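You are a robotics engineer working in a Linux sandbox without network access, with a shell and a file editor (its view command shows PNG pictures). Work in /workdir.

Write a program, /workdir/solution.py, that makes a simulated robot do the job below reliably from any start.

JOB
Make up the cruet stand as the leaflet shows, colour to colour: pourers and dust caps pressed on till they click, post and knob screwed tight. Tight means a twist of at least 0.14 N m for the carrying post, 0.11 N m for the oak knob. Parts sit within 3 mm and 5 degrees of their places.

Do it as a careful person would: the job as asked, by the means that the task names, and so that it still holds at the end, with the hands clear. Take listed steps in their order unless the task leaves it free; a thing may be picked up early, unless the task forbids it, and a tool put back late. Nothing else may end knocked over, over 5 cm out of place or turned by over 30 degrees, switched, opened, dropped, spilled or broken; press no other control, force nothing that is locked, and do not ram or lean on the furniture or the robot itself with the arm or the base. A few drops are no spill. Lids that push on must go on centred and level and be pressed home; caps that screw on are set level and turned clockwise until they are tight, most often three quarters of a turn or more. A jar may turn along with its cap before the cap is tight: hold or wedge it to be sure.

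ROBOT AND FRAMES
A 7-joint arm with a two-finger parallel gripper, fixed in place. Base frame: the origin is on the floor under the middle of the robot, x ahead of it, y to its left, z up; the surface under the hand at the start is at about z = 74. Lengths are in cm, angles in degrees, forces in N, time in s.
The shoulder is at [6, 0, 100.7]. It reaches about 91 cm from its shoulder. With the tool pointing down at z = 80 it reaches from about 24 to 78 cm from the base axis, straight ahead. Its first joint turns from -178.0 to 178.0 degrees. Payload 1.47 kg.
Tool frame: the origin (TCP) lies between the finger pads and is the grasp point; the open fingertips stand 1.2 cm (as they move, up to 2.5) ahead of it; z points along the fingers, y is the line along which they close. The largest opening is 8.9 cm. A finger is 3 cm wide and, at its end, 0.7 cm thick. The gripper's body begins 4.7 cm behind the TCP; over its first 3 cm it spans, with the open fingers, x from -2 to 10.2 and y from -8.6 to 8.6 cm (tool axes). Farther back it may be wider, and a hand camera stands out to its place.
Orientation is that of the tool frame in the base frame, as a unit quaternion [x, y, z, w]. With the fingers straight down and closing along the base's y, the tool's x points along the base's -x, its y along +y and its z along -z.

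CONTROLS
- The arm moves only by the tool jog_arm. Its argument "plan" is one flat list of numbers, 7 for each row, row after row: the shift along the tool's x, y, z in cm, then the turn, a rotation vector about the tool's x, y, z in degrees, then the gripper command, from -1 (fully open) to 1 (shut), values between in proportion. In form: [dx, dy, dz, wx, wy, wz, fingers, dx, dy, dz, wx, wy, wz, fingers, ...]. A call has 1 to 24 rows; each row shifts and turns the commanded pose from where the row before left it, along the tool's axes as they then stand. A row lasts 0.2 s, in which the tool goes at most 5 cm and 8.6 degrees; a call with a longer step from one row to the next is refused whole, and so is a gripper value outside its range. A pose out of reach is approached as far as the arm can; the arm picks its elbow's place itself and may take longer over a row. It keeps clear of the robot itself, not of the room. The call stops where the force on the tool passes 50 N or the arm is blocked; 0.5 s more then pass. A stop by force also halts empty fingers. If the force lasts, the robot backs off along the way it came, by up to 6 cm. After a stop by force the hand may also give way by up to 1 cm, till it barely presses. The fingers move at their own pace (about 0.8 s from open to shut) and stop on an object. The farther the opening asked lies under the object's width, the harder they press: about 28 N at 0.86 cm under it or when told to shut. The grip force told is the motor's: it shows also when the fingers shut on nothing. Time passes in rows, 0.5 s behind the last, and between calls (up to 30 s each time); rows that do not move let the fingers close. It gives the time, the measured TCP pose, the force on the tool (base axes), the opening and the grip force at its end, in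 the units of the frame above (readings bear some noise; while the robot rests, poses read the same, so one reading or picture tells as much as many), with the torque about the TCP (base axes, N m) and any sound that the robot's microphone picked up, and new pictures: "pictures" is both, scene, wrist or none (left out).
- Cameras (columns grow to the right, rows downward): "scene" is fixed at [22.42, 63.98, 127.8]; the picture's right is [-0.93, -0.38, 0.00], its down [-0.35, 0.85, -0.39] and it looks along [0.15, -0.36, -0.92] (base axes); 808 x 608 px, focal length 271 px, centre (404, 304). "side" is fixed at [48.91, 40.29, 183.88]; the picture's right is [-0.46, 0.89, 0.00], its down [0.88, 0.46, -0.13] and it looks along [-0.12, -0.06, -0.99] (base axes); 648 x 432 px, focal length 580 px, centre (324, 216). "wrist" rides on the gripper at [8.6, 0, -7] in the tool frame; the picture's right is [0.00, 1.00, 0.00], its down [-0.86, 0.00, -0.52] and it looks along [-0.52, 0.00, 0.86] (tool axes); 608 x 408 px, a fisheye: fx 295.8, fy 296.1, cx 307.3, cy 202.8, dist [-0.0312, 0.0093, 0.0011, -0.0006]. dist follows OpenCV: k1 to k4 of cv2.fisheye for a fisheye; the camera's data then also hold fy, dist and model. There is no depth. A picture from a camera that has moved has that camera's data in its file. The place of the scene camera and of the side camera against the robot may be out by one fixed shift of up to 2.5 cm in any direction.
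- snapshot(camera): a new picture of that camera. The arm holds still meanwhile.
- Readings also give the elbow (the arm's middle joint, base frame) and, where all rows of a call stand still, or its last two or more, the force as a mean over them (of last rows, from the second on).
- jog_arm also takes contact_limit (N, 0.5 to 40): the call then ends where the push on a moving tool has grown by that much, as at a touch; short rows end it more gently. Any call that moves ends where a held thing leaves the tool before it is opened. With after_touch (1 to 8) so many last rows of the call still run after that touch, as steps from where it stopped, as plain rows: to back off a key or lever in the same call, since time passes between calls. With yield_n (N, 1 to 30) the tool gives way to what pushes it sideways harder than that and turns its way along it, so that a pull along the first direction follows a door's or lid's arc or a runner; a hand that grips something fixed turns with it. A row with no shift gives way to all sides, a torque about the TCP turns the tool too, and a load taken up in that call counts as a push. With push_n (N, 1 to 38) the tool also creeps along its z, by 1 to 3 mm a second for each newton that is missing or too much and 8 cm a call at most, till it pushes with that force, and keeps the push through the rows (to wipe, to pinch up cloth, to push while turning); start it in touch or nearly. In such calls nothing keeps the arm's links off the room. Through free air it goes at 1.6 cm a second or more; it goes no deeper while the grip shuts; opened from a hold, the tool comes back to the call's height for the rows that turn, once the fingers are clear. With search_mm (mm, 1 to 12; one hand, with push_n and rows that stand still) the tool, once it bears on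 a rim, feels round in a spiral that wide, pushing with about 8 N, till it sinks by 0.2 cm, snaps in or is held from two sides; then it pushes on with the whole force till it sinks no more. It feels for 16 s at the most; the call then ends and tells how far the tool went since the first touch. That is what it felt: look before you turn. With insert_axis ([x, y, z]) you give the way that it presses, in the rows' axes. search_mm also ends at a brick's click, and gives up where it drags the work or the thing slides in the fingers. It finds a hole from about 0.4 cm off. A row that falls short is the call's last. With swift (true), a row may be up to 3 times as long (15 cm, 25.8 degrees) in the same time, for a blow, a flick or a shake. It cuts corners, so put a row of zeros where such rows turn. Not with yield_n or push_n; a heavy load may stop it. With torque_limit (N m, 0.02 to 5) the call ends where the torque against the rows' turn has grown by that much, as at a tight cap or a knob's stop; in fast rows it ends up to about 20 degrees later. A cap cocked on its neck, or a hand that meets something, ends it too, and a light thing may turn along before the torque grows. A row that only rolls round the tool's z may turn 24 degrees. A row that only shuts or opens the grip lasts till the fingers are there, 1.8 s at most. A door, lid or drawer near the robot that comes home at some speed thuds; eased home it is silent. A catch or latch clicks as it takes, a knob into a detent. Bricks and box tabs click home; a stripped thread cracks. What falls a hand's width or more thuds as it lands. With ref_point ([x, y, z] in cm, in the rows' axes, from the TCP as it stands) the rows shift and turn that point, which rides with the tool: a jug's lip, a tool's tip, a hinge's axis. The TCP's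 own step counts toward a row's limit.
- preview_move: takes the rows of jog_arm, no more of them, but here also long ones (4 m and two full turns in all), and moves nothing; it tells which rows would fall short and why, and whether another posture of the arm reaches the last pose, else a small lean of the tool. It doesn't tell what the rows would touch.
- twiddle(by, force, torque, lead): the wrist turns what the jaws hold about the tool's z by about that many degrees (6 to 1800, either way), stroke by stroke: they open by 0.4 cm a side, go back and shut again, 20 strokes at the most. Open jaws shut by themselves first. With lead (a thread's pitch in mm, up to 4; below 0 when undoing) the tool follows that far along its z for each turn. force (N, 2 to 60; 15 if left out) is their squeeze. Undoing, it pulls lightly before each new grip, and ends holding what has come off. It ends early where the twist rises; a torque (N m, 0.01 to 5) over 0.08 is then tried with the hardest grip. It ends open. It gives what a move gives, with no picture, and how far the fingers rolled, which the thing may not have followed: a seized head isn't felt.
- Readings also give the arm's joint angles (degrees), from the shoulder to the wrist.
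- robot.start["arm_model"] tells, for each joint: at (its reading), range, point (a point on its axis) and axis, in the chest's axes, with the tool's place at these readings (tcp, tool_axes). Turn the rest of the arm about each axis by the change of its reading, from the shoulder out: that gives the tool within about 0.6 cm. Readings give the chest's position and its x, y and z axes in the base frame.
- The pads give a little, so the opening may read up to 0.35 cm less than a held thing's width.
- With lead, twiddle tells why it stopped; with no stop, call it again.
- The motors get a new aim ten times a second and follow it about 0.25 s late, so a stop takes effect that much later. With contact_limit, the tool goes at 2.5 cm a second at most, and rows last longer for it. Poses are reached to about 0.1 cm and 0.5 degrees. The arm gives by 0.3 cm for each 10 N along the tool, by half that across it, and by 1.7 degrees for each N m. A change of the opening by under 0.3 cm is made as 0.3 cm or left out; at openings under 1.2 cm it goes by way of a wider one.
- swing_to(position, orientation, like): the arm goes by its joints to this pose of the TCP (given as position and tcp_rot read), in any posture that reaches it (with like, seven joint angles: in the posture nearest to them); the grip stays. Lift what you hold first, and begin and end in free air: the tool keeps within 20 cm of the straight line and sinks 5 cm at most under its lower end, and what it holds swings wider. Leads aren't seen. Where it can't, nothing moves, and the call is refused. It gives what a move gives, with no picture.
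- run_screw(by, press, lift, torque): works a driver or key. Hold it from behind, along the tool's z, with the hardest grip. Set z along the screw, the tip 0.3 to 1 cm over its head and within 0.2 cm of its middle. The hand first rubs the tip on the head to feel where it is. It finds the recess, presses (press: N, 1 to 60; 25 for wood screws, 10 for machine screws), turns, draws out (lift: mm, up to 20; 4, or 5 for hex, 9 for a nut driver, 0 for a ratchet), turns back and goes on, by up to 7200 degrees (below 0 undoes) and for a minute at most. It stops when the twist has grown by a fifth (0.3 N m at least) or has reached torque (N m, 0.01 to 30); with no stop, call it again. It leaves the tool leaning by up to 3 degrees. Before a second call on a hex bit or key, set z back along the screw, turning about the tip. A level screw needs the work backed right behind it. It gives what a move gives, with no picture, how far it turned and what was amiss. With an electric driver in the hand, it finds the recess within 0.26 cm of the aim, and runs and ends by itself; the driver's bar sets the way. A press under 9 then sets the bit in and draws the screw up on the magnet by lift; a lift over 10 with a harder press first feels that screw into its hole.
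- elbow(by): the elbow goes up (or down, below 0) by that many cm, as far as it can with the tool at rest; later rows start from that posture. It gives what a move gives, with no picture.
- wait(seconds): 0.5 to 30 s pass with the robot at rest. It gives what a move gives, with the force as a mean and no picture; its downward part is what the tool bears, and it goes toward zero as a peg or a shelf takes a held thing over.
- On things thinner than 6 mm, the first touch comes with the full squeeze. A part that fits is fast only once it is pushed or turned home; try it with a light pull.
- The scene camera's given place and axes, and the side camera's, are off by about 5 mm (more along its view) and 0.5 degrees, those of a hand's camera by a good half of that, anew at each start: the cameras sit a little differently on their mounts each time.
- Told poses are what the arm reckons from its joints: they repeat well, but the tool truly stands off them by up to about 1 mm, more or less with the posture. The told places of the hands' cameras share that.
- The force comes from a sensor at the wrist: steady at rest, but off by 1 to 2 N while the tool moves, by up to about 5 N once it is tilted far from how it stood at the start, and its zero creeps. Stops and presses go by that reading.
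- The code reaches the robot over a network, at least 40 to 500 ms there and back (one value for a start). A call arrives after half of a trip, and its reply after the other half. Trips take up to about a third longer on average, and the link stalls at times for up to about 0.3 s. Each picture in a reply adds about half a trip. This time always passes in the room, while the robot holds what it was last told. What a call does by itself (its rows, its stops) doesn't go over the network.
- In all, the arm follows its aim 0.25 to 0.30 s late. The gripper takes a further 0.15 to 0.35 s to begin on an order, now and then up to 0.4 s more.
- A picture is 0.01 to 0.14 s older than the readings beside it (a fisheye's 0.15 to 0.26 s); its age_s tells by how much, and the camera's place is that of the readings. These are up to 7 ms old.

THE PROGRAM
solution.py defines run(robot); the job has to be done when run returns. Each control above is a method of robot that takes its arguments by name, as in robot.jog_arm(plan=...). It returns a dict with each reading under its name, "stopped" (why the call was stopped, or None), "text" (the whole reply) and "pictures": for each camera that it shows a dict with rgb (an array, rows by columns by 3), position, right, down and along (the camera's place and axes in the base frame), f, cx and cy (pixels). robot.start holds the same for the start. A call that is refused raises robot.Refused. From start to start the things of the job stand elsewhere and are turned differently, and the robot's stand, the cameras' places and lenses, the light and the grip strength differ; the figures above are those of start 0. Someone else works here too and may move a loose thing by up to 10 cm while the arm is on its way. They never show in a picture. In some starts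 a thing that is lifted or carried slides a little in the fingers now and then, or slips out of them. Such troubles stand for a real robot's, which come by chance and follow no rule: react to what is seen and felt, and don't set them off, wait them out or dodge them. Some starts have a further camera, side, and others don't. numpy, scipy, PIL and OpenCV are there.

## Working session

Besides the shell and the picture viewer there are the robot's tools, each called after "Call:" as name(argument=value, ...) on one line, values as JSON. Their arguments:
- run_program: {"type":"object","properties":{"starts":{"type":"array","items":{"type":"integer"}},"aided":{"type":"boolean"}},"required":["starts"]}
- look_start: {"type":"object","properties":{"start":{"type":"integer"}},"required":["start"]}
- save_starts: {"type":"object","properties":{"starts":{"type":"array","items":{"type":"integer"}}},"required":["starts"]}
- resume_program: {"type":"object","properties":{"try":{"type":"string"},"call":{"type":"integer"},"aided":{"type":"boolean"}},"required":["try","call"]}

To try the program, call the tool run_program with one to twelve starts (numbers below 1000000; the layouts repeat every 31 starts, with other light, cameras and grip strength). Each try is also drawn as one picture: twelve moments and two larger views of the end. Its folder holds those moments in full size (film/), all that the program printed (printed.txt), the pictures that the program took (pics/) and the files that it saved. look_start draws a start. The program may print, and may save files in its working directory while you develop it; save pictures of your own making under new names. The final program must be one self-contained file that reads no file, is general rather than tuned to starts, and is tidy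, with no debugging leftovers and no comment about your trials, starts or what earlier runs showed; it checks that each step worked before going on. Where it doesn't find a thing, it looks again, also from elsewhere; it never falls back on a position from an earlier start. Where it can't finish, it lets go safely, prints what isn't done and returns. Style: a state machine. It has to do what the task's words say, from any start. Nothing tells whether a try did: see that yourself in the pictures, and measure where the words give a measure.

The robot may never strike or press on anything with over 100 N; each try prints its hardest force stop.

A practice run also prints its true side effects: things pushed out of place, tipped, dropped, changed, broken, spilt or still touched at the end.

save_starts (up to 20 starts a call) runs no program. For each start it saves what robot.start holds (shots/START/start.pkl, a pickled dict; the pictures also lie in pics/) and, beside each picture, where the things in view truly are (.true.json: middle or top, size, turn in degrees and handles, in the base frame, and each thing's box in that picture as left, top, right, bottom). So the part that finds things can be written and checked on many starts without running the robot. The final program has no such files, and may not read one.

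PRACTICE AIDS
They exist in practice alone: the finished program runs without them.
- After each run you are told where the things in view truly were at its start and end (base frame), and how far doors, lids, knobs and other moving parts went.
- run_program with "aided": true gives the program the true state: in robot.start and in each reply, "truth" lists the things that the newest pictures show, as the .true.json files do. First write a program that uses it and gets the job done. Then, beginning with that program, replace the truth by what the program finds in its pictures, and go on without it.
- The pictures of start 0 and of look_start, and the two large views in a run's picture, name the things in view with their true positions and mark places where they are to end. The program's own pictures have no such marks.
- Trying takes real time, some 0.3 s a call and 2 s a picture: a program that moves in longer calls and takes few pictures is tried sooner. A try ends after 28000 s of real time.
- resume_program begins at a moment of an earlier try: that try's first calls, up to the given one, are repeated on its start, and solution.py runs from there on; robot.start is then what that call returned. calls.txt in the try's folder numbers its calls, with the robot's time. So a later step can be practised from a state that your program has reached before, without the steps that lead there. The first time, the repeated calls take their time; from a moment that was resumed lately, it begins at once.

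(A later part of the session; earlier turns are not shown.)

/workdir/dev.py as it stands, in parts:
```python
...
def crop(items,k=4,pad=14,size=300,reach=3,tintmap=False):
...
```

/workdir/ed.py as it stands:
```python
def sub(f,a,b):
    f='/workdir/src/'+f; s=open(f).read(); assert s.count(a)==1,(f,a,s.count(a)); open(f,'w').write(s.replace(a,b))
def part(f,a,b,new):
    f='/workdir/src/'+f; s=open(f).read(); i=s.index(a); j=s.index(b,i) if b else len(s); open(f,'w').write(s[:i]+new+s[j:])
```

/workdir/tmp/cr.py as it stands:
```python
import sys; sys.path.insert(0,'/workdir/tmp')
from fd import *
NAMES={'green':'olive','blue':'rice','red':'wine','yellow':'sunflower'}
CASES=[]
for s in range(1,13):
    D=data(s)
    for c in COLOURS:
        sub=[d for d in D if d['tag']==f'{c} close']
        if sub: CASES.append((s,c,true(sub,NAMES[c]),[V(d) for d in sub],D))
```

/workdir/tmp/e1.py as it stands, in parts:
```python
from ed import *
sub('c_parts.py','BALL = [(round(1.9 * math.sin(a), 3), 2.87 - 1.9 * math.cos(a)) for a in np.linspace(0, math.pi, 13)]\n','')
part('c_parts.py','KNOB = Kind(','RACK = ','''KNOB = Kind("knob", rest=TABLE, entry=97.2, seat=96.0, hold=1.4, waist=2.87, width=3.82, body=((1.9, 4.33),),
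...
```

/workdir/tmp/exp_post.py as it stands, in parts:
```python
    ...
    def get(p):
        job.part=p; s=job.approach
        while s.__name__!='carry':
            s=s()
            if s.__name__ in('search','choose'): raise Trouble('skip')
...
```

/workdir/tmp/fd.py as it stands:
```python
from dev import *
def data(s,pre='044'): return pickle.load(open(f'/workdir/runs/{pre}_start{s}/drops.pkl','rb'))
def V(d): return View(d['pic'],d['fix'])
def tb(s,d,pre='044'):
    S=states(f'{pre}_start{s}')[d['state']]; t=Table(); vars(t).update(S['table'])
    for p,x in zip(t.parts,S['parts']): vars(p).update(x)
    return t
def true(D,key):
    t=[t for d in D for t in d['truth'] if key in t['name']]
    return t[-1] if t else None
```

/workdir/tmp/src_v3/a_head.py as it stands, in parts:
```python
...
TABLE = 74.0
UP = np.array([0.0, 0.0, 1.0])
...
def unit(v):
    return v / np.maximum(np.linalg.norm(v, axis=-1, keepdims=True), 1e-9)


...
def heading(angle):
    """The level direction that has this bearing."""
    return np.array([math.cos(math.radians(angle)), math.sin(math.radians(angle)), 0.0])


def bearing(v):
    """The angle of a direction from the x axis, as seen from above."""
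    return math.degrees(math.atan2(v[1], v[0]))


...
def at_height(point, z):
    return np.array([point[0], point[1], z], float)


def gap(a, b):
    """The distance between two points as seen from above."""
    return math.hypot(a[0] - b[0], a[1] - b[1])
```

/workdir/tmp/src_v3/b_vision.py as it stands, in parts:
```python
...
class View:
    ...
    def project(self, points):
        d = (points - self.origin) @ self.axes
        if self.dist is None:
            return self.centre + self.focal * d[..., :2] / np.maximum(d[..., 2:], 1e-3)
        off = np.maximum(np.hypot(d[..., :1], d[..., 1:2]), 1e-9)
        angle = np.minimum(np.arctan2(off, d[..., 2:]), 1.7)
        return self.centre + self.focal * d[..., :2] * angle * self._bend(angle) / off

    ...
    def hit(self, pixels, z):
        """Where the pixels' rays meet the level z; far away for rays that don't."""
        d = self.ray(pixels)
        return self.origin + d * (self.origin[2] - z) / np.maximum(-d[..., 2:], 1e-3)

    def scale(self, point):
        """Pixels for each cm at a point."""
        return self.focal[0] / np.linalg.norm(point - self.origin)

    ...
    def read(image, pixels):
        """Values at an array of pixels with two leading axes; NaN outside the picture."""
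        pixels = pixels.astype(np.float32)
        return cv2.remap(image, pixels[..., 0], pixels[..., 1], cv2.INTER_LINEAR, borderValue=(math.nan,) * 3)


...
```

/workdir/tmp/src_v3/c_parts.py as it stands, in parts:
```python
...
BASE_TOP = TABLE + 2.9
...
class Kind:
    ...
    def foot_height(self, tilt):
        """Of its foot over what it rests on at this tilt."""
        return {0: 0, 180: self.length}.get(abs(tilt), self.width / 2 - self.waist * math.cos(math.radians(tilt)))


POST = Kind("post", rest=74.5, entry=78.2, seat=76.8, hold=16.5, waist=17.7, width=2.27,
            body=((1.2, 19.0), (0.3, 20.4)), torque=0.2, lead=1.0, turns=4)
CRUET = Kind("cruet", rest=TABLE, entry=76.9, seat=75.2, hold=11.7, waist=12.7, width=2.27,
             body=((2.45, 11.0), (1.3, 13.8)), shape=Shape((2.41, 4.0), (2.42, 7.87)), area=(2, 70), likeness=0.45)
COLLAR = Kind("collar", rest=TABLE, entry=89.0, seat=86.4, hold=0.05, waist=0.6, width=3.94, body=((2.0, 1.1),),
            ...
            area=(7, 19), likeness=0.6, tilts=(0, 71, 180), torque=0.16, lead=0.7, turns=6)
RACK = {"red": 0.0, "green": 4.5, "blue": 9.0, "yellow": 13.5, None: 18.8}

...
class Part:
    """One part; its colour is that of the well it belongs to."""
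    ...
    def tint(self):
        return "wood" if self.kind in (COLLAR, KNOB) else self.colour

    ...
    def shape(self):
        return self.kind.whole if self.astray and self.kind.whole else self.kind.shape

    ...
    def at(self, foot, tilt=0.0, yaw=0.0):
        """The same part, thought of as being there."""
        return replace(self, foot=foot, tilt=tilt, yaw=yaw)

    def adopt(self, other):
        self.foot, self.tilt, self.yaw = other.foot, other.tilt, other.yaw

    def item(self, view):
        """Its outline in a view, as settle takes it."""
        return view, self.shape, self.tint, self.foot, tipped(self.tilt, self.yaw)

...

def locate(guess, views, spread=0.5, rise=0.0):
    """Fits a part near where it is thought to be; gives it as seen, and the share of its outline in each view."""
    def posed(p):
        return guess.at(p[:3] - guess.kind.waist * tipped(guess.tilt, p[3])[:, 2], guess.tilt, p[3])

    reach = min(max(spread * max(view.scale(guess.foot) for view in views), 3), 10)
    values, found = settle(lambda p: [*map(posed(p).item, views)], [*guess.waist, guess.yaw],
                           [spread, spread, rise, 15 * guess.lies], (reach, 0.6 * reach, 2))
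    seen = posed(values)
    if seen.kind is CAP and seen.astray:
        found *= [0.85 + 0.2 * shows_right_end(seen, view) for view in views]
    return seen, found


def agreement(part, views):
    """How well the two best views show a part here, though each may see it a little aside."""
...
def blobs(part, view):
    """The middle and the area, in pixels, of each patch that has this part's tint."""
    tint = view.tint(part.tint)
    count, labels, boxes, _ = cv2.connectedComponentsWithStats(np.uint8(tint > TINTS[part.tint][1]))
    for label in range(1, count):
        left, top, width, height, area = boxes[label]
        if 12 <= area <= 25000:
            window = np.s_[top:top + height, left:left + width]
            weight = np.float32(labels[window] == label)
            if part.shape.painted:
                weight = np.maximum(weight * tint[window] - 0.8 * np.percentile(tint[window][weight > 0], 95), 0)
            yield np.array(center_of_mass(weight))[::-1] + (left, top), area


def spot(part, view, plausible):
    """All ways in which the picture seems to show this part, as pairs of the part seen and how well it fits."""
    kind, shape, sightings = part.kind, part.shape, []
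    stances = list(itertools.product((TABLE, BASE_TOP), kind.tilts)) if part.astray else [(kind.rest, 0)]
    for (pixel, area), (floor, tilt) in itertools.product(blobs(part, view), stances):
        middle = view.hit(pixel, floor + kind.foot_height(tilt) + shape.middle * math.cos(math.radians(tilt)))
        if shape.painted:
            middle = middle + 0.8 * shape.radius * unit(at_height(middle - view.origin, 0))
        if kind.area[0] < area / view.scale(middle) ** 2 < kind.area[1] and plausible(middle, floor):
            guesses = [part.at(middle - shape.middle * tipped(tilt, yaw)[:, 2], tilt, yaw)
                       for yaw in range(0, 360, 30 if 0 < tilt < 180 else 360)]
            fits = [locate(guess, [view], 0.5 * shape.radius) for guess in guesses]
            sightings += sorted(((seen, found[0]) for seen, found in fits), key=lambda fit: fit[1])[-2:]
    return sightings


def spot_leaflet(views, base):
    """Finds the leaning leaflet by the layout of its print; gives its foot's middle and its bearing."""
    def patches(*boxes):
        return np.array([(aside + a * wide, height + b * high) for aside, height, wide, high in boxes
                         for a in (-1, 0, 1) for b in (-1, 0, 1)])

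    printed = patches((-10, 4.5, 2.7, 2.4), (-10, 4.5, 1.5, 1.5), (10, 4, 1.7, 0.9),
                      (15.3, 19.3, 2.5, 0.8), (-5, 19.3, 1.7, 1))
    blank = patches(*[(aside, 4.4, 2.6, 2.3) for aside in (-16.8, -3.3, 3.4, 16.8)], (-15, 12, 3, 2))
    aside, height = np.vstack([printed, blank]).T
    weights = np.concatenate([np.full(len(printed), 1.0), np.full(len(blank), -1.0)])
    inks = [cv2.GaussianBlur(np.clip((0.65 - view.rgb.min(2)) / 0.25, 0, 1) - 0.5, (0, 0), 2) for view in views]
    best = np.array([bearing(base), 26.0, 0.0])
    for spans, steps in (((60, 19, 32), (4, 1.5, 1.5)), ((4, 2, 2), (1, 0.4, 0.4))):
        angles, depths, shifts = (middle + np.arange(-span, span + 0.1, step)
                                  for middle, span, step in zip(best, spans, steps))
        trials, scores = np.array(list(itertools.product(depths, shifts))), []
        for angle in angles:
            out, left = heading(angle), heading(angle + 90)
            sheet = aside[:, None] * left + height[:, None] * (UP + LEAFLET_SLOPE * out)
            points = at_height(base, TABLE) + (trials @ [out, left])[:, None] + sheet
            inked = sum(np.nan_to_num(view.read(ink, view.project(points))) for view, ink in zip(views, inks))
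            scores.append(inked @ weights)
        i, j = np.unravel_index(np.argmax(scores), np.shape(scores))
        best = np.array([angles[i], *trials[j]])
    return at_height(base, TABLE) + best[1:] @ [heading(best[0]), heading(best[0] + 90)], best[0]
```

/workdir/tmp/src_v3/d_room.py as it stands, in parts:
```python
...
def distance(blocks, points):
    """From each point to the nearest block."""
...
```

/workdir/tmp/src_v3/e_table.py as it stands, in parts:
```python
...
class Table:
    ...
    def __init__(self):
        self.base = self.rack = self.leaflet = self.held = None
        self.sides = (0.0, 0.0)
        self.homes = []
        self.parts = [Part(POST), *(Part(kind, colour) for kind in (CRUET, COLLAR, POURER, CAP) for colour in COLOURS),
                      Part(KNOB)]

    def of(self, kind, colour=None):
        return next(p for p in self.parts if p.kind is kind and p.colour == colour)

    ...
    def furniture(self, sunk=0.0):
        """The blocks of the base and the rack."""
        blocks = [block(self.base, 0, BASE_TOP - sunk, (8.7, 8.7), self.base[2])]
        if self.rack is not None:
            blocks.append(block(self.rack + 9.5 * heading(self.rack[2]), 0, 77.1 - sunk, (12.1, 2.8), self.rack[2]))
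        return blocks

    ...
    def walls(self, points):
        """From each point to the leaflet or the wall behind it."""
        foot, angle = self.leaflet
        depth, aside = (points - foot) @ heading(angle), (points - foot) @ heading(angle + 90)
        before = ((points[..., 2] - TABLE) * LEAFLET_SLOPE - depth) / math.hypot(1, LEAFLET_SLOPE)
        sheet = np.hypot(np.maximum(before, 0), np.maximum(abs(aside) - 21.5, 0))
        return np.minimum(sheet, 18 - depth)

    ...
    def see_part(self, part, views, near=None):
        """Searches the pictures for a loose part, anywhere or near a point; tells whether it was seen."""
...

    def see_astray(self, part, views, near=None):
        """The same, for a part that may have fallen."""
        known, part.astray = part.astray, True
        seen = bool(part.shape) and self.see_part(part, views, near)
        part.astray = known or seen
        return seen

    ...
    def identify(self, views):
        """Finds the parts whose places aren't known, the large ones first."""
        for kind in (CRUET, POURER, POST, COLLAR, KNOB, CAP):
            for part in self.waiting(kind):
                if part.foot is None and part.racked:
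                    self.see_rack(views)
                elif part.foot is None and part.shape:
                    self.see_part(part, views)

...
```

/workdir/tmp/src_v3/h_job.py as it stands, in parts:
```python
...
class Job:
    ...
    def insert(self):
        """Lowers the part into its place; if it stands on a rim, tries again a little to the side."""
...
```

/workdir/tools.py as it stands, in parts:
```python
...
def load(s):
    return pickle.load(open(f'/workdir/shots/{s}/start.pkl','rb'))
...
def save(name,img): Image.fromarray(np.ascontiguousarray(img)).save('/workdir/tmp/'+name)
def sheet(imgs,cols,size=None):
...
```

View /workdir/tmp/a.png

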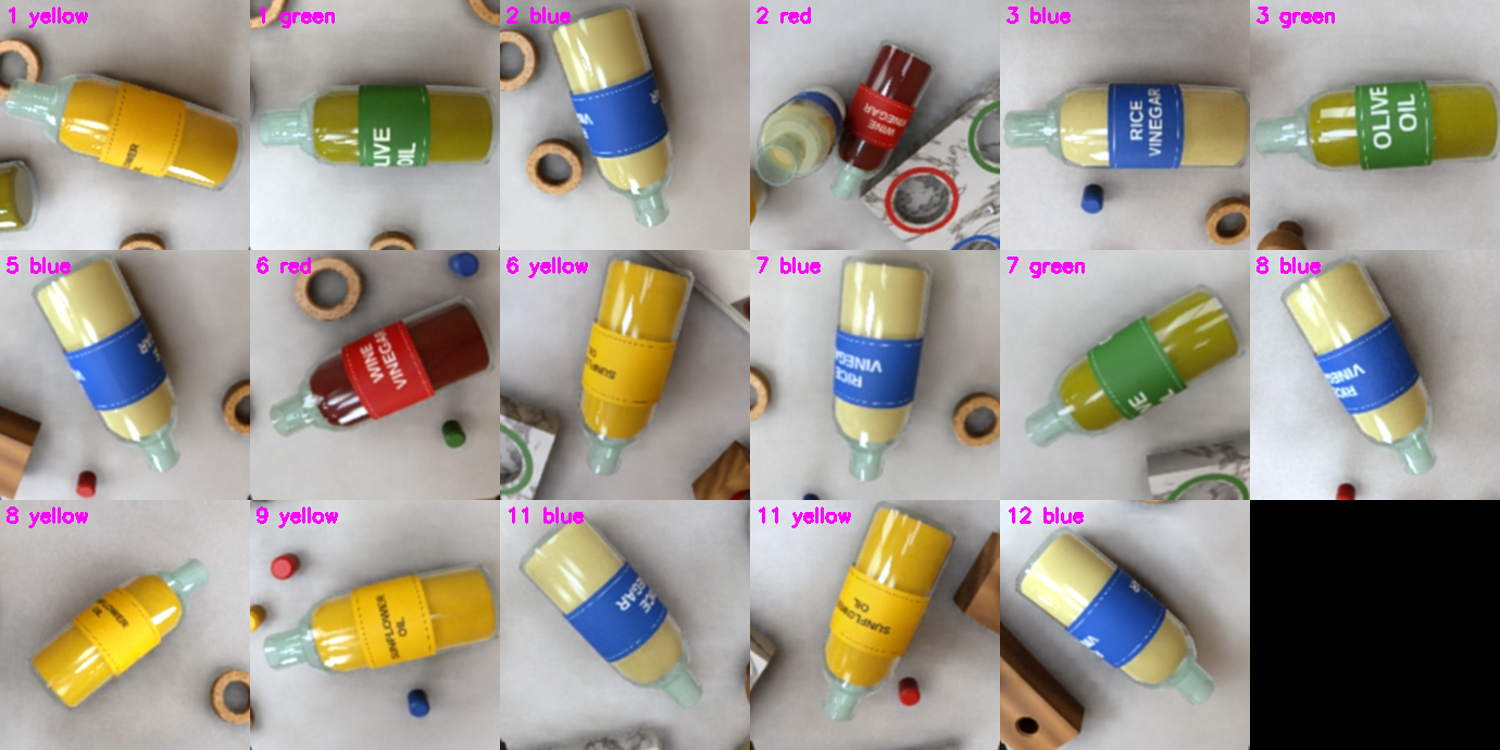

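```bash
cd /workdir && cat ed.py && ./p - <<'E'
from ed import *
sub('c_parts','''        return {0: 0, 180: self.length}.get(abs(tilt), self.width / 2 - self.waist * math.cos(math.radians(tilt)))''',
'''        lying = self.body[0][0] - self.waist * math.cos(math.radians(tilt))
        return {0: 0, 180: self.length}.get(abs(tilt), lying)''')
sub('c_parts','''area=(2, 70), likeness=0.45)''','''area=(2, 70), likeness=0.45,
             tilts=(0, 90))''')
sub('c_parts','''def locate(guess''','''def shows_neck(cruet, view):
    """From 1, where the pale green neck of a cruet is where it should be, to 0."""
    points = cruet.waist + np.linspace(-0.6, 0.6, 5)[None, :, None] * cruet.up
    red, green, _ = np.nan_to_num(view.read(view.rgb, view.project(points))).mean((0, 1))
    return np.clip((green - red) / 0.06, 0, 1)


def locate(guess''')
sub('c_parts','''    return seen, found


def agreement''','''    if seen.kind is CRUET and seen.lies:
        found *= [0.6 + 0.4 * shows_neck(seen, view) for view in views]
    return seen, found


def agreement''')
sub('c_parts','''        if shape.painted:
            middle =''','''        if shape.painted and not tilt:
            middle =''')
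E
cat > tmp/cr2.py <<'E'
from cr import *
from multiprocessing import Pool
import time
def job(i):
    cv2.setNumThreads(1); s,c,t,vs,D=CASES[i]; out=[]
    T=tb(s,D[0]); T.parts[0].foot=None
    for p in T.parts:
        if p.kind is CRUET and any(d['tag'].startswith(p.colour) for d in D): p.foot=None
    T.held=None
    for tag,views,near in (('close',vs,np.array(t['centre'])),('round',[V(d) for d in D if d['tag']=='cruet round'],None)):
        p=T.of(CRUET,c); p.foot=None; p.astray=True; t0=time.time()
        sc=[]; ag=agreement
        ok=T.see_part(p,views,near)
        tt=true(D,NAMES[c]) if near is None else t
        if ok:
            out.append(f'{s} {c} {tag} err {(p.foot+6.9*p.up-tt["centre"]).round(2)} tilt {p.tilt}/{tt["tilt"]} agr {agreement(p,views):.2f} {locate(p,views)[1].round(2)} {time.time()-t0:.0f}s')
        else: out.append(f'{s} {c} {tag} NOT SEEN {tt["tilt"]}')
    return out
with Pool(2) as P:
    for o in P.map(job,range(len(CASES))): print(' | '.join(o))
E
./p tmp/cr2.py
```

```text
def sub(f,a,b):
    f='/workdir/src/'+f; s=open(f).read(); assert s.count(a)==1,(f,a,s.count(a)); open(f,'w').write(s.replace(a,b))
def part(f,a,b,new):
    f='/workdir/src/'+f; s=open(f).read(); i=s.index(a); j=s.index(b,i) if b else len(s); open(f,'w').write(s[:i]+new+s[j:])
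Still running in the background as job /tmp/bash_jobs.1000/3ad866f746ce (pid 13107).Traceback (most recent call last):
  File "<stdin>", line 2, in <module>
  File "/workdir/ed.py", line 2, in sub
    f='/workdir/src/'+f; s=open(f).read(); assert s.count(a)==1,(f,a,s.count(a)); open(f,'w').write(s.replace(a,b))
                           ~~~~^^^
FileNotFoundError: [Errno 2] No such file or directory: '/workdir/src/c_parts'
```

```bash
cd /workdir && cat /tmp/bash_jobs.1000/3ad866f746ce/stdout | tail -30; ps aux | grep cr2 | head -4; kill -- -$(cat /tmp/bash_jobs.1000/3ad866f746ce/pid); cat p
```

```text
def sub(f,a,b):
    f='/workdir/src/'+f; s=open(f).read(); assert s.count(a)==1,(f,a,s.count(a)); open(f,'w').write(s.replace(a,b))
def part(f,a,b,new):
    f='/workdir/src/'+f; s=open(f).read(); i=s.index(a); j=s.index(b,i) if b else len(s); open(f,'w').write(s[:i]+new+s[j:])
agent    13113  0.0  0.1   5260  4184 ?        S    15:53   0:00 /bin/bash ./p tmp/cr2.py
#!/bin/bash
cd /workdir; PYTHONPATH=/workdir:$PYTHONPATH python "$@"
```

```bash
cd /workdir && ./p - <<'E'
from ed import *
sub('c_parts.py','''        return {0: 0, 180: self.length}.get(abs(tilt), self.width / 2 - self.waist * math.cos(math.radians(tilt)))''',
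'''        lying = self.body[0][0] - self.waist * math.cos(math.radians(tilt))
        return {0: 0, 180: self.length}.get(abs(tilt), lying)''')
sub('c_parts.py','''area=(2, 70), likeness=0.45)''','''area=(2, 70), likeness=0.45,
             tilts=(0, 90))''')
sub('c_parts.py','''def locate(guess''','''def shows_neck(cruet, view):
    """From 1, where the pale green neck of a cruet is where it should be, to 0."""
    points = cruet.waist + np.linspace(-0.6, 0.6, 5)[None, :, None] * cruet.up
    red, green, _ = np.nan_to_num(view.read(view.rgb, view.project(points))).mean((0, 1))
    return np.clip((green - red) / 0.06, 0, 1)


def locate(guess''')
sub('c_parts.py','''    return seen, found


def agreement''','''    if seen.kind is CRUET and seen.lies:
        found *= [0.6 + 0.4 * shows_neck(seen, view) for view in views]
    return seen, found


def agreement''')
sub('c_parts.py','''        if shape.painted:
            middle =''','''        if shape.painted and not tilt:
            middle =''')
E
sed -i 's/^from dev import \*/from dev import *\ncv2.setNumThreads(0)/' tmp/fd.py; timeout 560 ./p tmp/cr2.py
```

```text
1 yellow close err [-0.04  0.03  0.05] tilt 90/90 agr 0.57 [0.48 0.53 0.48 0.56] 1s | 1 yellow round NOT SEEN 90
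1 green close NOT SEEN 90 | 1 green round err [0.04 0.05 0.05] tilt 90/90 agr 0.91 [0.6  0.   0.32 0.8  0.91 0.87] 2s
2 blue close err [-0.05  0.07  0.05] tilt 90/90 agr 0.82 [0.79 0.75 0.77 0.72] 1s | 2 blue round err [0.06 0.1  0.05] tilt 90/90 agr 0.92 [0.86 0.46 0.87 0.93 0.   0.83] 2s
2 red close err [-0.08  0.03  0.05] tilt 90/90 agr 0.75 [0.44 0.74 0.76 0.69] 1s | 2 red round err [-0.03  0.02  0.05] tilt 90/90 agr 0.71 [0.67 0.72 0.66 0.62 0.6  0.56] 2s
3 blue close err [-0.01 -0.07  0.05] tilt 90/90 agr 0.84 [0.8  0.75 0.72 0.67] 1s | 3 blue round err [ 0.03 -0.07  0.05] tilt 90/90 agr 0.84 [0.6  0.   0.54 0.78 0.83 0.84] 2s
3 green close err [ 0.05 -0.05  0.05] tilt 90/90 agr 0.87 [0.7  0.88 0.77 0.72] 0s | 3 green round err [ 0.01 -0.04  0.05] tilt 90/90 agr 0.85 [0.84 0.81 0.3  0.78 0.79 0.71] 2s
4 blue close err [-0.08  0.08  0.  ] tilt 0/0 agr 0.71 [0.64 0.68 0.59 0.51] 1s | 4 blue round err [-0.1   0.14  0.  ] tilt 0/0 agr 0.74 [0.66 0.52 0.59 0.7  0.71 0.73] 2s
4 red close err [-0.12  0.07  0.  ] tilt 0/0 agr 0.77 [0.72 0.74 0.66 0.73] 1s | 4 red round err [-0.09  0.1   0.  ] tilt 0/0 agr 0.75 [0.77 0.63 0.63 0.71 0.69 0.67] 2s
5 blue close err [-0.12  0.07  0.05] tilt 90/90 agr 0.76 [0.69 0.64 0.69 0.76] 1s | 5 blue round err [-0.07  0.15  0.05] tilt 90/90 agr 0.85 [0.78 0.   0.76 0.81 0.   0.88] 2s
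5 green close err [-0.02  0.04  0.  ] tilt 0/0 agr 0.59 [0.58 0.34 0.13 0.61] 0s | 5 green round err [-0.07  0.1   0.  ] tilt 0/0 agr 0.68 [0.62 0.12 0.69 0.65 0.59 0.  ] 1s
6 red close NOT SEEN 90 | 6 red round NOT SEEN 90
6 yellow close err [-0.01  0.08  0.05] tilt 90/90 agr 0.59 [0.56 0.44 0.58 0.42] 1s | 6 yellow round err [-0.07  0.09  0.05] tilt 90/90 agr 0.55 [0.53 0.32 0.55 0.01 0.44 0.48] 4s
7 blue close err [-0.09 -0.03  0.05] tilt 90/90 agr 0.77 [0.76 0.75 0.73 0.73] 1s | 7 blue round err [-0.06 -0.04  0.05] tilt 90/90 agr 0.85 [0.19 0.   0.84 0.87 0.83 0.81] 2s
7 green close err [-0.04 -0.07  0.05] tilt 90/90 agr 0.78 [0.78 0.74 0.7  0.79] 1s | 7 green round err [-0.09 -0.12  0.05] tilt 90/90 agr 0.86 [0.53 0.87 0.84 0.78 0.67 0.7 ] 2s
8 blue close err [-0.02 -0.04  0.05] tilt 90/90 agr 0.83 [0.71 0.79 0.71 0.77] 1s | 8 blue round err [-0.03 -0.06  0.05] tilt 90/90 agr 0.89 [0.86 0.26 0.81 0.9  0.8  0.82] 2s
8 yellow close err [ 0.03 -0.04  0.05] tilt 90/90 agr 0.52 [0.47 0.54] 0s | 8 yellow round err [ 0.05 -0.01  0.05] tilt 90/90 agr 0.55 [0.47 0.32 0.39 0.46 0.   0.52] 3s
9 red close err [0.13 0.   0.  ] tilt 0/0 agr 0.77 [0.74 0.73 0.76 0.6 ] 1s | 9 red round err [ 0.1  -0.03  0.  ] tilt 0/0 agr 0.73 [0.73 0.1  0.64 0.45 0.67 0.  ] 2s
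9 yellow close err [0.17 0.06 0.05] tilt 90/90 agr 0.57 [0.51 0.55 0.53 0.58] 1s | 9 yellow round err [0.17 0.02 0.05] tilt 90/90 agr 0.55 [0.13 0.46 0.41 0.42 0.55 0.52] 3s
10 red close err [-0.05  0.06  0.  ] tilt 0/0 agr 0.77 [0.76 0.81] 0s | 10 red round err [-0.04 -0.02  0.  ] tilt 0/0 agr 0.75 [0.73 0.7  0.   0.73 0.61 0.7 ] 2s
10 yellow close err [-0.05  0.06  0.  ] tilt 0/0 agr 0.80 [0.66 0.78 0.81 0.77] 1s | 10 yellow round err [-0.05  0.    0.  ] tilt 0/0 agr 0.77 [0.76 0.59 0.79 0.65 0.47 0.53] 4s
11 blue close err [0.03 0.21 0.05] tilt 90/90 agr 0.79 [0.63 0.69 0.73 0.78] 1s | 11 blue round err [0.03 0.24 0.05] tilt 90/90 agr 0.83 [0.82 0.73 0.76 0.76 0.29 0.71] 3s
11 yellow close err [0.12 0.17 0.05] tilt 90/90 agr 0.61 [0.59 0.52 0.54 0.52] 1s | 11 yellow round err [0.1  0.2  0.05] tilt 90/90 agr 0.59 [0.53 0.38 0.56 0.58 0.44 0.54] 3s
12 blue close err [-0.   -0.11  0.05] tilt 90/90 agr 0.80 [0.81 0.69 0.72 0.78] 1s | 12 blue round err [ 0.04 -0.11  0.05] tilt 90/90 agr 0.84 [0.76 0.67 0.66 0.8  0.5  0.87] 2s
12 yellow close err [-0.   -0.04  0.  ] tilt 0/0 agr 0.76 [0.53 0.63 0.71 0.66] 1s | 12 yellow round err [-0.06 -0.07  0.  ] tilt 0/0 agr 0.77 [0.75 0.48 0.53 0.62 0.71 0.77] 3s
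```

```bash
cd /workdir && ./p - <<'E'
import sys; sys.path.insert(0,'tmp')
from cr import *
ims=[]
for s,c,t,vs,D in CASES:
    if (s,c) in ((1,'green'),(6,'red'),(1,'yellow'),(2,'red')):
        p=Part(CRUET,c,astray=True); C=np.array(t['centre'])
        best=max(((locate(p.at(C-6.9*heading(y),90,y),vs,0.3)) for y in range(0,360,20)),key=lambda f:f[1].mean())
        print(s,c,best[1],best[0].yaw,(best[0].foot+6.9*best[0].up-C).round(2))
        for v in vs:
            print('  ',[(px.round(),round(a/v.scale(C)**2),(v.hit(px,76.4)-best[0].foot-5.94*best[0].up).round(1)) for px,a in blobs(p,v) if a>800])
        for v in vs[:3]: ims+= [crop([best[0].item(v)],pad=60,size=250),crop([best[0].item(v)],pad=60,size=250,tintmap=True)]
save('a.png',sheet(ims,6))
E
```

```text
1 yellow [0.44902256 0.51799163 0.40064993 0.50085726] 159.25381936160957 [-0.03  0.03  0.  ]
   [(array([199.,  28.]), 12, array([-10.2,  -3.6,  -0. ])), (array([308., 174.]), 41, array([ 1.2,  0.2, -0. ]))]
   [(array([335., 147.]), 44, array([ 1. ,  0.1, -0. ])), (array([182., 209.]), 9, array([-10.7,  -3.7,  -0. ])), (array([ 30., 251.]), 5, array([-36.9,  -8.5,  -0. ]))]
   [(array([311., 124.]), 47, array([ 0.5,  0.3, -0. ])), (array([339., 269.]), 11, array([-11.3,  -3.9,  -0. ]))]
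   [(array([282., 138.]), 47, array([ 0.5,  0.3, -0. ])), (array([454., 144.]), 10, array([-10.7,  -3.4,  -0. ])), (array([587., 240.]), 4, array([-37.6,  -1.3,  -0. ]))]
1 green [0.77697619 0.74313958 0.69053858 0.82175662] 183.34478106845674 [0.04 0.02 0.  ]
   [(array([327., 172.]), 15, array([0.9, 1.3, 0. ]))]
   [(array([325., 128.]), 18, array([0.2, 1.3, 0. ]))]
   [(array([285., 133.]), 17, array([-0.6,  1.4,  0. ]))]
   [(array([284., 140.]), 17, array([-0. ,  1.7,  0. ]))]
2 red [0.43384448 0.70073212 0.74338086 0.67969226] 290.0809253591471 [-0.09  0.02  0.  ]
   [(array([325., 159.]), 28, array([ 0.9,  0.8, -0. ])), (array([229., 206.]), 7, array([ 7.9, -2.9, -0. ]))]
   [(array([313., 107.]), 40, array([ 0.5, -0.3, -0. ])), (array([349., 180.]), 9, array([ 8.3, -2.9, -0. ]))]
   [(array([425.,  95.]), 10, array([ 9.5, -3.5, -0. ])), (array([310., 112.]), 40, array([ 0.8, -0.3, -0. ]))]
   [(array([301.,  27.]), 8, array([ 7.6, -3.1, -0. ])), (array([297., 112.]), 38, array([ 0.6,  0.1, -0. ]))]
6 red [0.51754048 0.68924669 0.66551395 0.58325482] 199.7405057774994 [-0.01 -0.03  0.  ]
   [(array([326., 173.]), 37, array([1.3, 0.3, 0. ]))]
   [(array([344., 128.]), 41, array([1.5, 0.7, 0. ]))]
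   [(array([301., 115.]), 42, array([1. , 0.4, 0. ]))]
   [(array([272., 147.]), 41, array([1.2, 0.4, 0. ]))]
```

View /workdir/tmp/a.png

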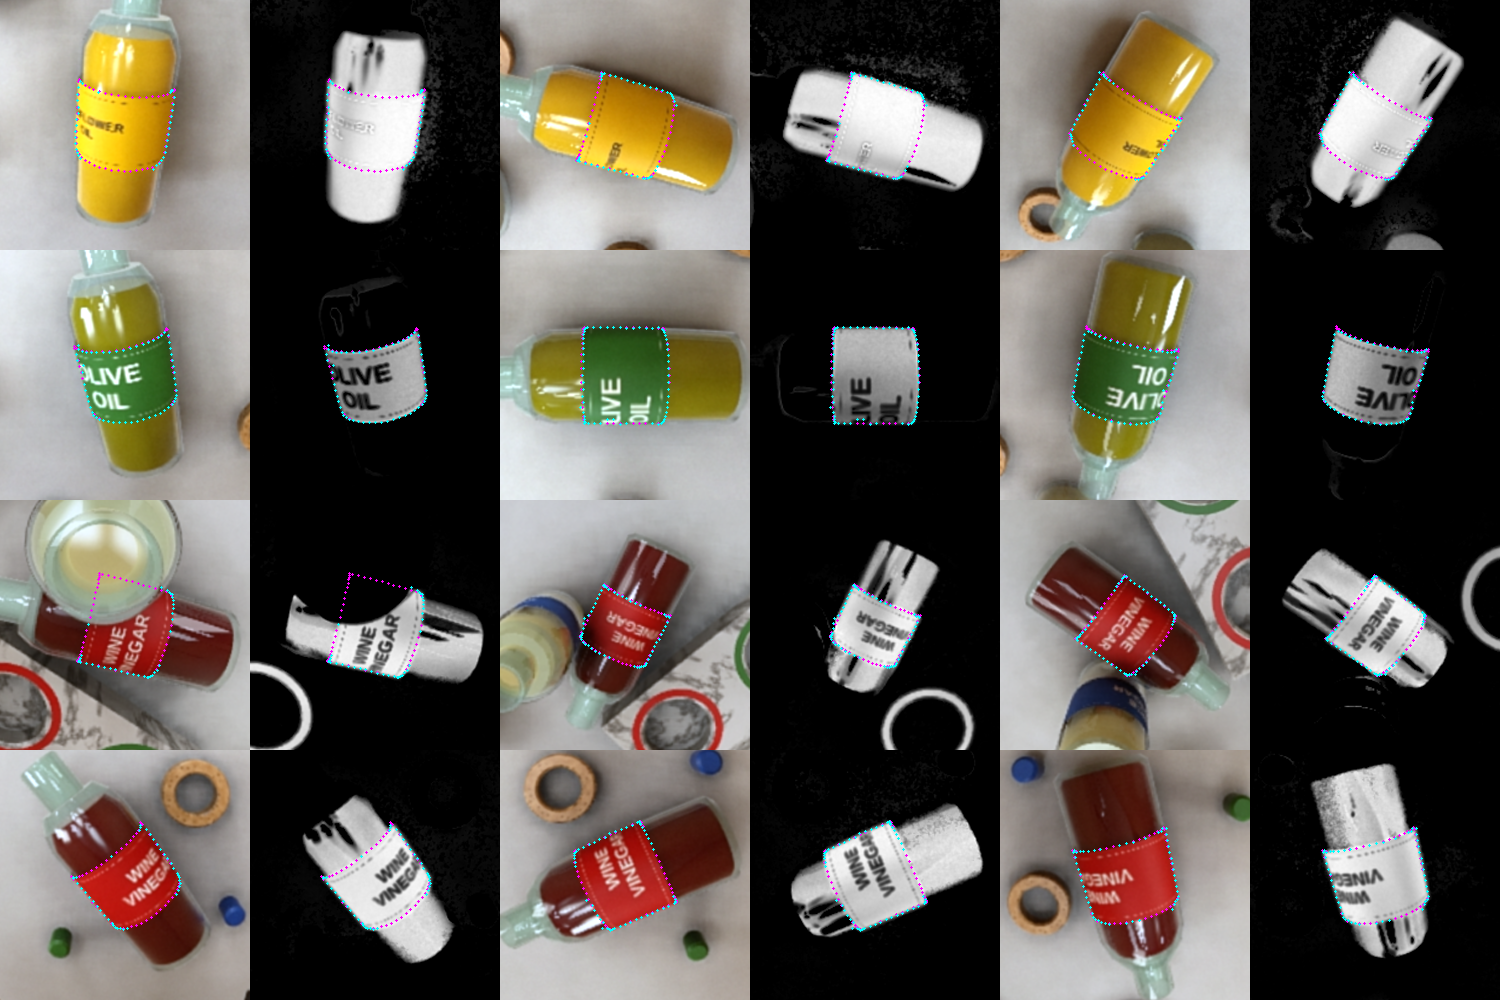

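```bash
cd /workdir && ./p - <<'E'
from ed import *
sub('c_parts.py','''            weight = np.float32(labels[window] == label)
            if part.shape.painted:
                weight = np.maximum(weight * tint[window] - 0.8 * np.percentile(tint[window][weight > 0], 95), 0)
            yield np.array(center_of_mass(weight))[::-1] + (left, top), area
''','''            patch = labels[window] == label
            if part.astray or not part.shape.painted:
                yield np.array(center_of_mass(patch))[::-1] + (left, top), area
            if part.shape.painted:
                purest = np.maximum(patch * tint[window] - 0.8 * np.percentile(tint[window][patch], 95), 0)
                yield np.array(center_of_mass(purest))[::-1] + (left, top), area
''')
sub('c_parts.py','0.6 + 0.4 * shows_neck','0.6 + 0.6 * shows_neck')
E
timeout 560 ./p tmp/cr2.py | sed -E 's/\[[0-9. ]+\] [0-9]+s//g'
```

```text
1 yellow close err [-0.04  0.03  0.05] tilt 90/90 agr 0.69  | 1 yellow round err [0.14 0.09 0.05] tilt 90/90 agr 0.53 
1 green close err [0.04 0.02 0.05] tilt 90/90 agr 1.03  | 1 green round err [0.04 0.05 0.05] tilt 90/90 agr 1.09 
2 blue close err [-0.05  0.07  0.05] tilt 90/90 agr 0.99  | 2 blue round err [0.04 0.08 0.05] tilt 90/90 agr 1.11 
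2 red close err [-0.08  0.03  0.05] tilt 90/90 agr 0.90  | 2 red round err [-0.03  0.02  0.05] tilt 90/90 agr 0.86 
3 blue close err [-0.01 -0.07  0.05] tilt 90/90 agr 1.01  | 3 blue round err [ 0.04 -0.07  0.05] tilt 90/90 agr 1.02 
3 green close err [ 0.05 -0.05  0.05] tilt 90/90 agr 1.04  | 3 green round err [ 0.01 -0.04  0.05] tilt 90/90 agr 1.02 
4 blue close err [-0.08  0.08  0.  ] tilt 0/0 agr 0.71  | 4 blue round err [-0.1   0.14  0.  ] tilt 0/0 agr 0.74 
4 red close err [-0.12  0.07  0.  ] tilt 0/0 agr 0.77  | 4 red round err [-0.09  0.1   0.  ] tilt 0/0 agr 0.75 
5 blue close err [-0.12  0.07  0.05] tilt 90/90 agr 0.91  | 5 blue round err [-0.07  0.14  0.05] tilt 90/90 agr 1.03 
5 green close err [-0.02  0.04  0.  ] tilt 0/0 agr 0.59  | 5 green round err [-0.07  0.1   0.  ] tilt 0/0 agr 0.68 
6 red close err [-0.01 -0.02  0.05] tilt 90/90 agr 0.86  | 6 red round err [ 0.07 -0.03  0.05] tilt 90/90 agr 0.63 
6 yellow close err [-0.01  0.08  0.05] tilt 90/90 agr 0.71  | 6 yellow round err [-0.07  0.1   0.05] tilt 90/90 agr 0.66 
7 blue close err [-0.09 -0.03  0.05] tilt 90/90 agr 0.92  | 7 blue round err [-0.06 -0.04  0.05] tilt 90/90 agr 1.02 
7 green close err [-0.04 -0.07  0.05] tilt 90/90 agr 0.94  | 7 green round err [-0.09 -0.12  0.05] tilt 90/90 agr 1.04 
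8 blue close err [-0.02 -0.04  0.05] tilt 90/90 agr 0.99  | 8 blue round err [-0.03 -0.05  0.05] tilt 90/90 agr 1.07 
8 yellow close err [ 0.04 -0.05  0.05] tilt 90/90 agr 0.62  | 8 yellow round err [ 0.05 -0.01  0.05] tilt 90/90 agr 0.66 
9 red close err [0.13 0.   0.  ] tilt 0/0 agr 0.77  | 9 red round err [ 0.1  -0.03  0.  ] tilt 0/0 agr 0.73 
9 yellow close err [0.17 0.07 0.05] tilt 90/90 agr 0.69  | 9 yellow round err [0.17 0.02 0.05] tilt 90/90 agr 0.65 
10 red close err [-0.05  0.06  0.  ] tilt 0/0 agr 0.77  | 10 red round err [-0.04 -0.02  0.  ] tilt 0/0 agr 0.75 
10 yellow close err [-0.05  0.06  0.  ] tilt 0/0 agr 0.80  | 10 yellow round err [-0.05  0.    0.  ] tilt 0/0 agr 0.77 
11 blue close err [0.03 0.21 0.05] tilt 90/90 agr 0.95  | 11 blue round err [0.03 0.24 0.05] tilt 90/90 agr 1.00 
11 yellow close err [0.12 0.17 0.05] tilt 90/90 agr 0.73  | 11 yellow round err [0.1  0.2  0.05] tilt 90/90 agr 0.71 
12 blue close err [-0.   -0.11  0.05] tilt 90/90 agr 0.96  | 12 blue round err [ 0.06 -0.11  0.05] tilt 90/90 agr 1.01 
12 yellow close err [-0.   -0.04  0.  ] tilt 0/0 agr 0.76  | 12 yellow round err [-0.06 -0.07  0.  ] tilt 0/0 agr 0.77 
```

```bash
cd /workdir && ./p - <<'E'
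from ed import *
sub('b_vision.py','''    def scale(self, point):
        """Pixels for each cm at a point."""
        return self.focal[0] / np.linalg.norm(point - self.origin)''','''    def scale(self, points):
        """Pixels for each cm at points."""
        return self.focal[0] / np.linalg.norm(points - self.origin, axis=-1)''')
sub('c_parts.py','''body=((1.2, 19.0), (0.3, 20.4)), torque''','''body=((1.2, 19.0), (0.3, 20.4)), likeness=0.33, tilts=(0, 88), torque''')
sub('c_parts.py','''RACK = {"red"''','''# Heights along the post, its radius there, and 1 where its streaks run lengthwise or -1 where they end.
STREAKS = np.array([(-1, 0.65, -1), (-0.1, 0.65, -1), *((height, 0.65, 1) for height in np.linspace(0.5, 16, 9)),
                    (17.3, 1.15, 1), (18, 1.15, 1), (18.8, 1.15, 1), (19.3, 1.15, -1), (21, 0.65, -1)])
RACK = {"red"''')
sub('c_parts.py','''def spot_leaflet(''','''def streakiness(view, posts, blur):
    """How well a picture shows the steel's lengthwise streaks on each post, given by its points at the STREAKS."""
    _, radius, sign = STREAKS.T[..., None]
    offsets = radius * [-1, -1, 0, 1, 1] + [-0.5, 0, 0, 0, 0.5]
    weights = sign * [0, 1, 1, 1, 0] - (sign > 0) * [0.5, 0, 0, 0, 0.5]
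    # Directions in the picture are complex numbers; squared, they are alike for both sides of a streak.
    slope = cv2.Sobel(view.value, -1, 1, 0) + 1j * cv2.Sobel(view.value, -1, 0, 1)
    grain = slope ** 2 / (abs(slope) ** 2 + 0.08)
    grain = cv2.GaussianBlur(np.dstack([grain.real, grain.imag]), (0, 0), max(blur * view.scale(posts[0, 0]), 0.7))
    pixels = view.project(posts + 0.35 * UP)[:, :, None] @ [1, 1j]      # the gleam is on the upper side
    across = 1j * np.exp(1j * np.angle(np.gradient(pixels, axis=1)))
    spots = (pixels + across * offsets * view.scale(posts)[..., None]).reshape(len(posts), -1)
    seen = np.nan_to_num(view.read(grain, np.dstack([spots.real, spots.imag]))) @ [1, 1j]
    return np.sum((seen.reshape(-1, *weights.shape) / across ** 2).real * weights, (1, 2)) / weights[weights > 0].sum()


def spot_leaflet(''')
sub('e_table.py','''        self.homes = []
''','''        self.homes = []
        self.chance = np.random.default_rng(0)
''')
sub('e_table.py','''    def see_astray(self, part, views, near=None):
        """The same, for a part that may have fallen."""
        known, part.astray = part.astray, True
        seen = bool(part.shape) and self.see_part(part, views, near)
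''','''    def see_post(self, post, views, near=None):
        """The same for the post, which has no colour: random poses are rated, and the best varied less and less."""
        chance, (heights, radii, signs) = self.chance, STREAKS.T
        middles = chance.choice(self.homes if near is None else [at_height(near, TABLE)], 30000)
        middles += chance.uniform(-18, 18, middles.shape) * [1, 1, 0]
        ups = chance.normal(size=middles.shape) * [1, 1, 0.15]
        ups[::8] = UP
        for step in np.geomspace(0.6, 0.05, 16):
            lying = unit(ups)[:, 2] < 0.85
            ups = np.where(lying[:, None], unit(ups), UP)
            posts = middles[:, None] + (heights[:, None] - POST.length / 2) * ups[:, None]
            floors = np.where(distance(self.furniture(), posts * [1, 1, 0]) > 0, TABLE, BASE_TOP)
            sunk = np.where(lying[:, None], floors + radii, TABLE + heights) - posts[..., 2]
            posts[..., 2] += np.maximum(sunk[:, signs > 0].max(1, keepdims=True), 0)
            middles = posts[:, 0] + (POST.length / 2 - heights[0]) * ups
            scores = np.mean([streakiness(view, posts, step / 2) for view in views], 0) * (self.walls(middles) > 1)
            # Of poses that look alike, it rests in the lowest.
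            ranks = np.argsort(0.005 / step * lying * (middles[:, 2] - TABLE) - scores)
            score, up, foot = scores[ranks[0]], ups[ranks[0]], middles[ranks[0]] - POST.length / 2 * ups[ranks[0]]
            best = np.resize(ranks[:int(300 * step)], 3000)
            shifts, slides, swings = chance.normal(size=(3, 3000, 3)) * np.linspace(0, step, 3000)[:, None]
            flips = np.where(lying[best] & (np.arange(3000) % 7 == 6), -1, 1)[:, None]
            middles = middles[best] + shifts * [1, 1, 2] + (6 * slides[:, :1] + 0.6 * (flips - 1)) * ups[best]
            ups = flips * ups[best] + swings * [0.1, 0.1, 0.2]
        if up[2] == 1:
            on_table = distance(self.furniture(), at_height(foot, TABLE)) > 0
            foot[2] = TABLE if on_table else POST.rest if foot[2] < TABLE + 1.7 else BASE_TOP
        if score > POST.likeness:
            post.adopt(post.at(foot, math.degrees(math.acos(up[2])), bearing(up)))
        return score > POST.likeness

    def see_astray(self, part, views, near=None):
        """The same, for a part that may have fallen."""
        known, part.astray = part.astray, True
        seen = bool(views) and (self.see_part if part.shape else self.see_post)(part, views, near)
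''')
sub('e_table.py','''                elif part.foot is None and part.shape:
                    self.see_part(part, views)''','''                elif part.foot is None:
                    (self.see_part if part.shape else self.see_post)(part, views)''')
E
cat > tmp/sp5.py <<'E'
import sys; sys.path.insert(0,'/workdir/tmp')
from fd import *
import fd,time,dev
from multiprocessing import Pool
R=pickle.load(open('tmp/posts.pkl','rb'))
last=[0]; st=dev.streakiness
def spy(v,p,b):
    r=st(v,p,b); last.append(r); return r
dev.streakiness=spy
def job(s):
    D=data(s); t=true(D,'post'); out=[]; T=tb(s,D[0]); p=T.parts[0]
    for tag in sys.argv[1:]:
        vs=[V(d) for d in D if d['tag']==tag.strip('-+')]; t0=time.time(); p.foot=None
        near=np.array(t['centre'])+[8,-8,0]
        if tag[0]=='-': near=at_height(T.base+14*unit(at_height(T.base-near,0)),74) if gap(T.base,near)>15 else at_height(T.rack+28*heading(T.rack[2]),74)
        if tag[0]=='+': near=None
        if tag=='post near': near=D[0]['drop']
        ok=T.see_post(p,vs,near); sc=np.mean(last[-len(vs):],0).max(); F,U=R[s]; a=unit(U*[1,1,0]); A=np.array([a,np.cross(UP,a),UP])
        out.append((s,tag,*(A@(p.foot-F) if ok else [99]*3),*(A@(p.foot+18*p.up-F-18*U) if ok else [99]*3),sc,p.tilt*ok,time.time()-t0))
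    return out
with Pool(2) as P: O=sum(P.map(job,range(1,13)),[])
for tag in sys.argv[1:]:
    print(tag); print(np.array([o[2:] for o in O if o[1]==tag]).round(2))
E
timeout 570 ./p tmp/sp5.py 'post close' 'post near' '+post round' '-post round'
```

```text
post close
[[ -0.06  -0.08  -0.19  -0.09  -0.22   0.17   0.5   84.86   4.25]
 [ -0.04  -0.16   0.13   0.01  -0.01  -0.14   0.38  78.85   4.19]
 [  0.08  -0.04  -0.16   0.1   -0.13  -0.09   0.44 107.79   3.59]
 [ -0.07  -0.65   0.11  -0.07  -0.89   0.04   0.44  88.43   4.17]
 [  0.09   0.04   0.02   0.08  -0.29  -0.     0.42  88.26   4.19]
 [  0.04  -0.18   0.17   0.05  -0.18  -0.02   0.41  88.8    4.28]
 [  0.08   0.08   0.02   0.08   0.13  -0.01   0.49  88.32   3.87]
 [ -0.02   0.11   0.1   -0.02   0.05   0.02   0.46  90.26   3.8 ]
 [ -0.05  -0.06   0.01  -0.05  -0.14  -0.13   0.58  90.45   4.3 ]
 [ -0.1    0.11   0.02  -0.1    0.1   -0.01   0.37  88.28   4.49]
 [ -0.27  -0.05   0.02  -0.27  -0.1   -0.01   0.37  88.31   3.75]
 [ -0.13   0.03   0.02  -0.13   0.24  -0.01   0.46  88.3    3.74]]
post near
[[ -5.13 -15.8   -1.76  -5.21 -17.53  -1.89   0.35  86.41   2.14]
 [  0.52  -0.05  -0.03   0.5   -0.04   0.07   0.38  77.66   3.08]
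 [ 99.    99.    99.    99.    99.    99.     0.28   0.     3.23]
 [ 99.    99.    99.    99.    99.    99.     0.32   0.     3.24]
 [  0.17  -0.16   0.     0.16  -0.09   0.41   0.38  86.91   3.31]
 [ 18.31 -23.     0.94 -17.04 -18.28  -0.02   0.39  91.24   3.31]
 [ 99.    99.    99.    99.    99.    99.     0.31   0.     3.35]
 [ -3.78   0.1    0.05  -3.78  -0.09   0.05   0.52  90.     2.11]
 [ 16.41  -0.17  -0.16 -19.58  -0.11  -0.58   0.34  91.35   4.46]
 [  6.37 -23.49   0.58 -27.24 -14.56   0.55   0.43  88.3    2.32]
 [-12.12 -16.38   0.28 -17.73 -29.43   0.41   0.4   87.77   2.  ]
 [  0.29   0.49   0.13   0.29   0.11  -0.02   0.34  88.67   3.91]]
+post round
[[-0.1  -0.2  -0.33 -0.14 -0.11  0.19  0.42 84.34  5.29]
 [-0.1   0.02 -0.03 -0.08  0.04 -0.13  0.41 78.32  6.42]
 [99.   99.   99.   99.   99.   99.    0.28  0.    4.55]
 [-0.13  0.    0.02 -0.13 -0.18 -0.01  0.34 88.27  6.  ]
 [ 0.01 -0.11  0.01  0.01 -0.11  0.07  0.43 88.02  6.22]
 [-0.12 -0.07  0.01 -0.13 -0.22  0.26  0.34 87.39  5.1 ]
 [ 0.08  0.08  0.06  0.08  0.21 -0.02  0.42 88.45  6.17]
 [ 0.01  0.21  0.39  0.    0.09 -0.11  0.47 91.59  5.4 ]
 [99.   99.   99.   99.   99.   99.    0.27  0.    6.02]
 [-0.09 -0.01  0.02 -0.09  0.08 -0.01  0.36 88.29  4.68]
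 [99.   99.   99.   99.   99.   99.    0.31  0.    5.45]
 [99.   99.   99.   99.   99.   99.    0.3   0.    5.59]]
-post round
[[-0.11 -0.2  -0.32 -0.15 -0.1   0.18  0.42 84.43  5.31]
 [99.   99.   99.   99.   99.   99.    0.3   0.    6.31]
 [99.   99.   99.   99.   99.   99.    0.22  0.    5.81]
 [99.   99.   99.   99.   99.   99.    0.3   0.    5.65]
 [-0.01 -0.09  0.01 -0.02 -0.11  0.07  0.43 88.01  6.06]
 [99.   99.   99.   99.   99.   99.    0.28  0.    5.59]
 [99.   99.   99.   99.   99.   99.    0.22  0.    5.82]
 [99.   99.   99.   99.   99.   99.    0.26  0.    5.77]
 [99.   99.   99.   99.   99.   99.    0.25  0.    6.19]
 [99.   99.   99.   99.   99.   99.    0.23  0.    5.78]
 [99.   99.   99.   99.   99.   99.    0.26  0.    5.28]
 [99.   99.   99.   99.   99.   99.    0.3   0.    5.38]]
```

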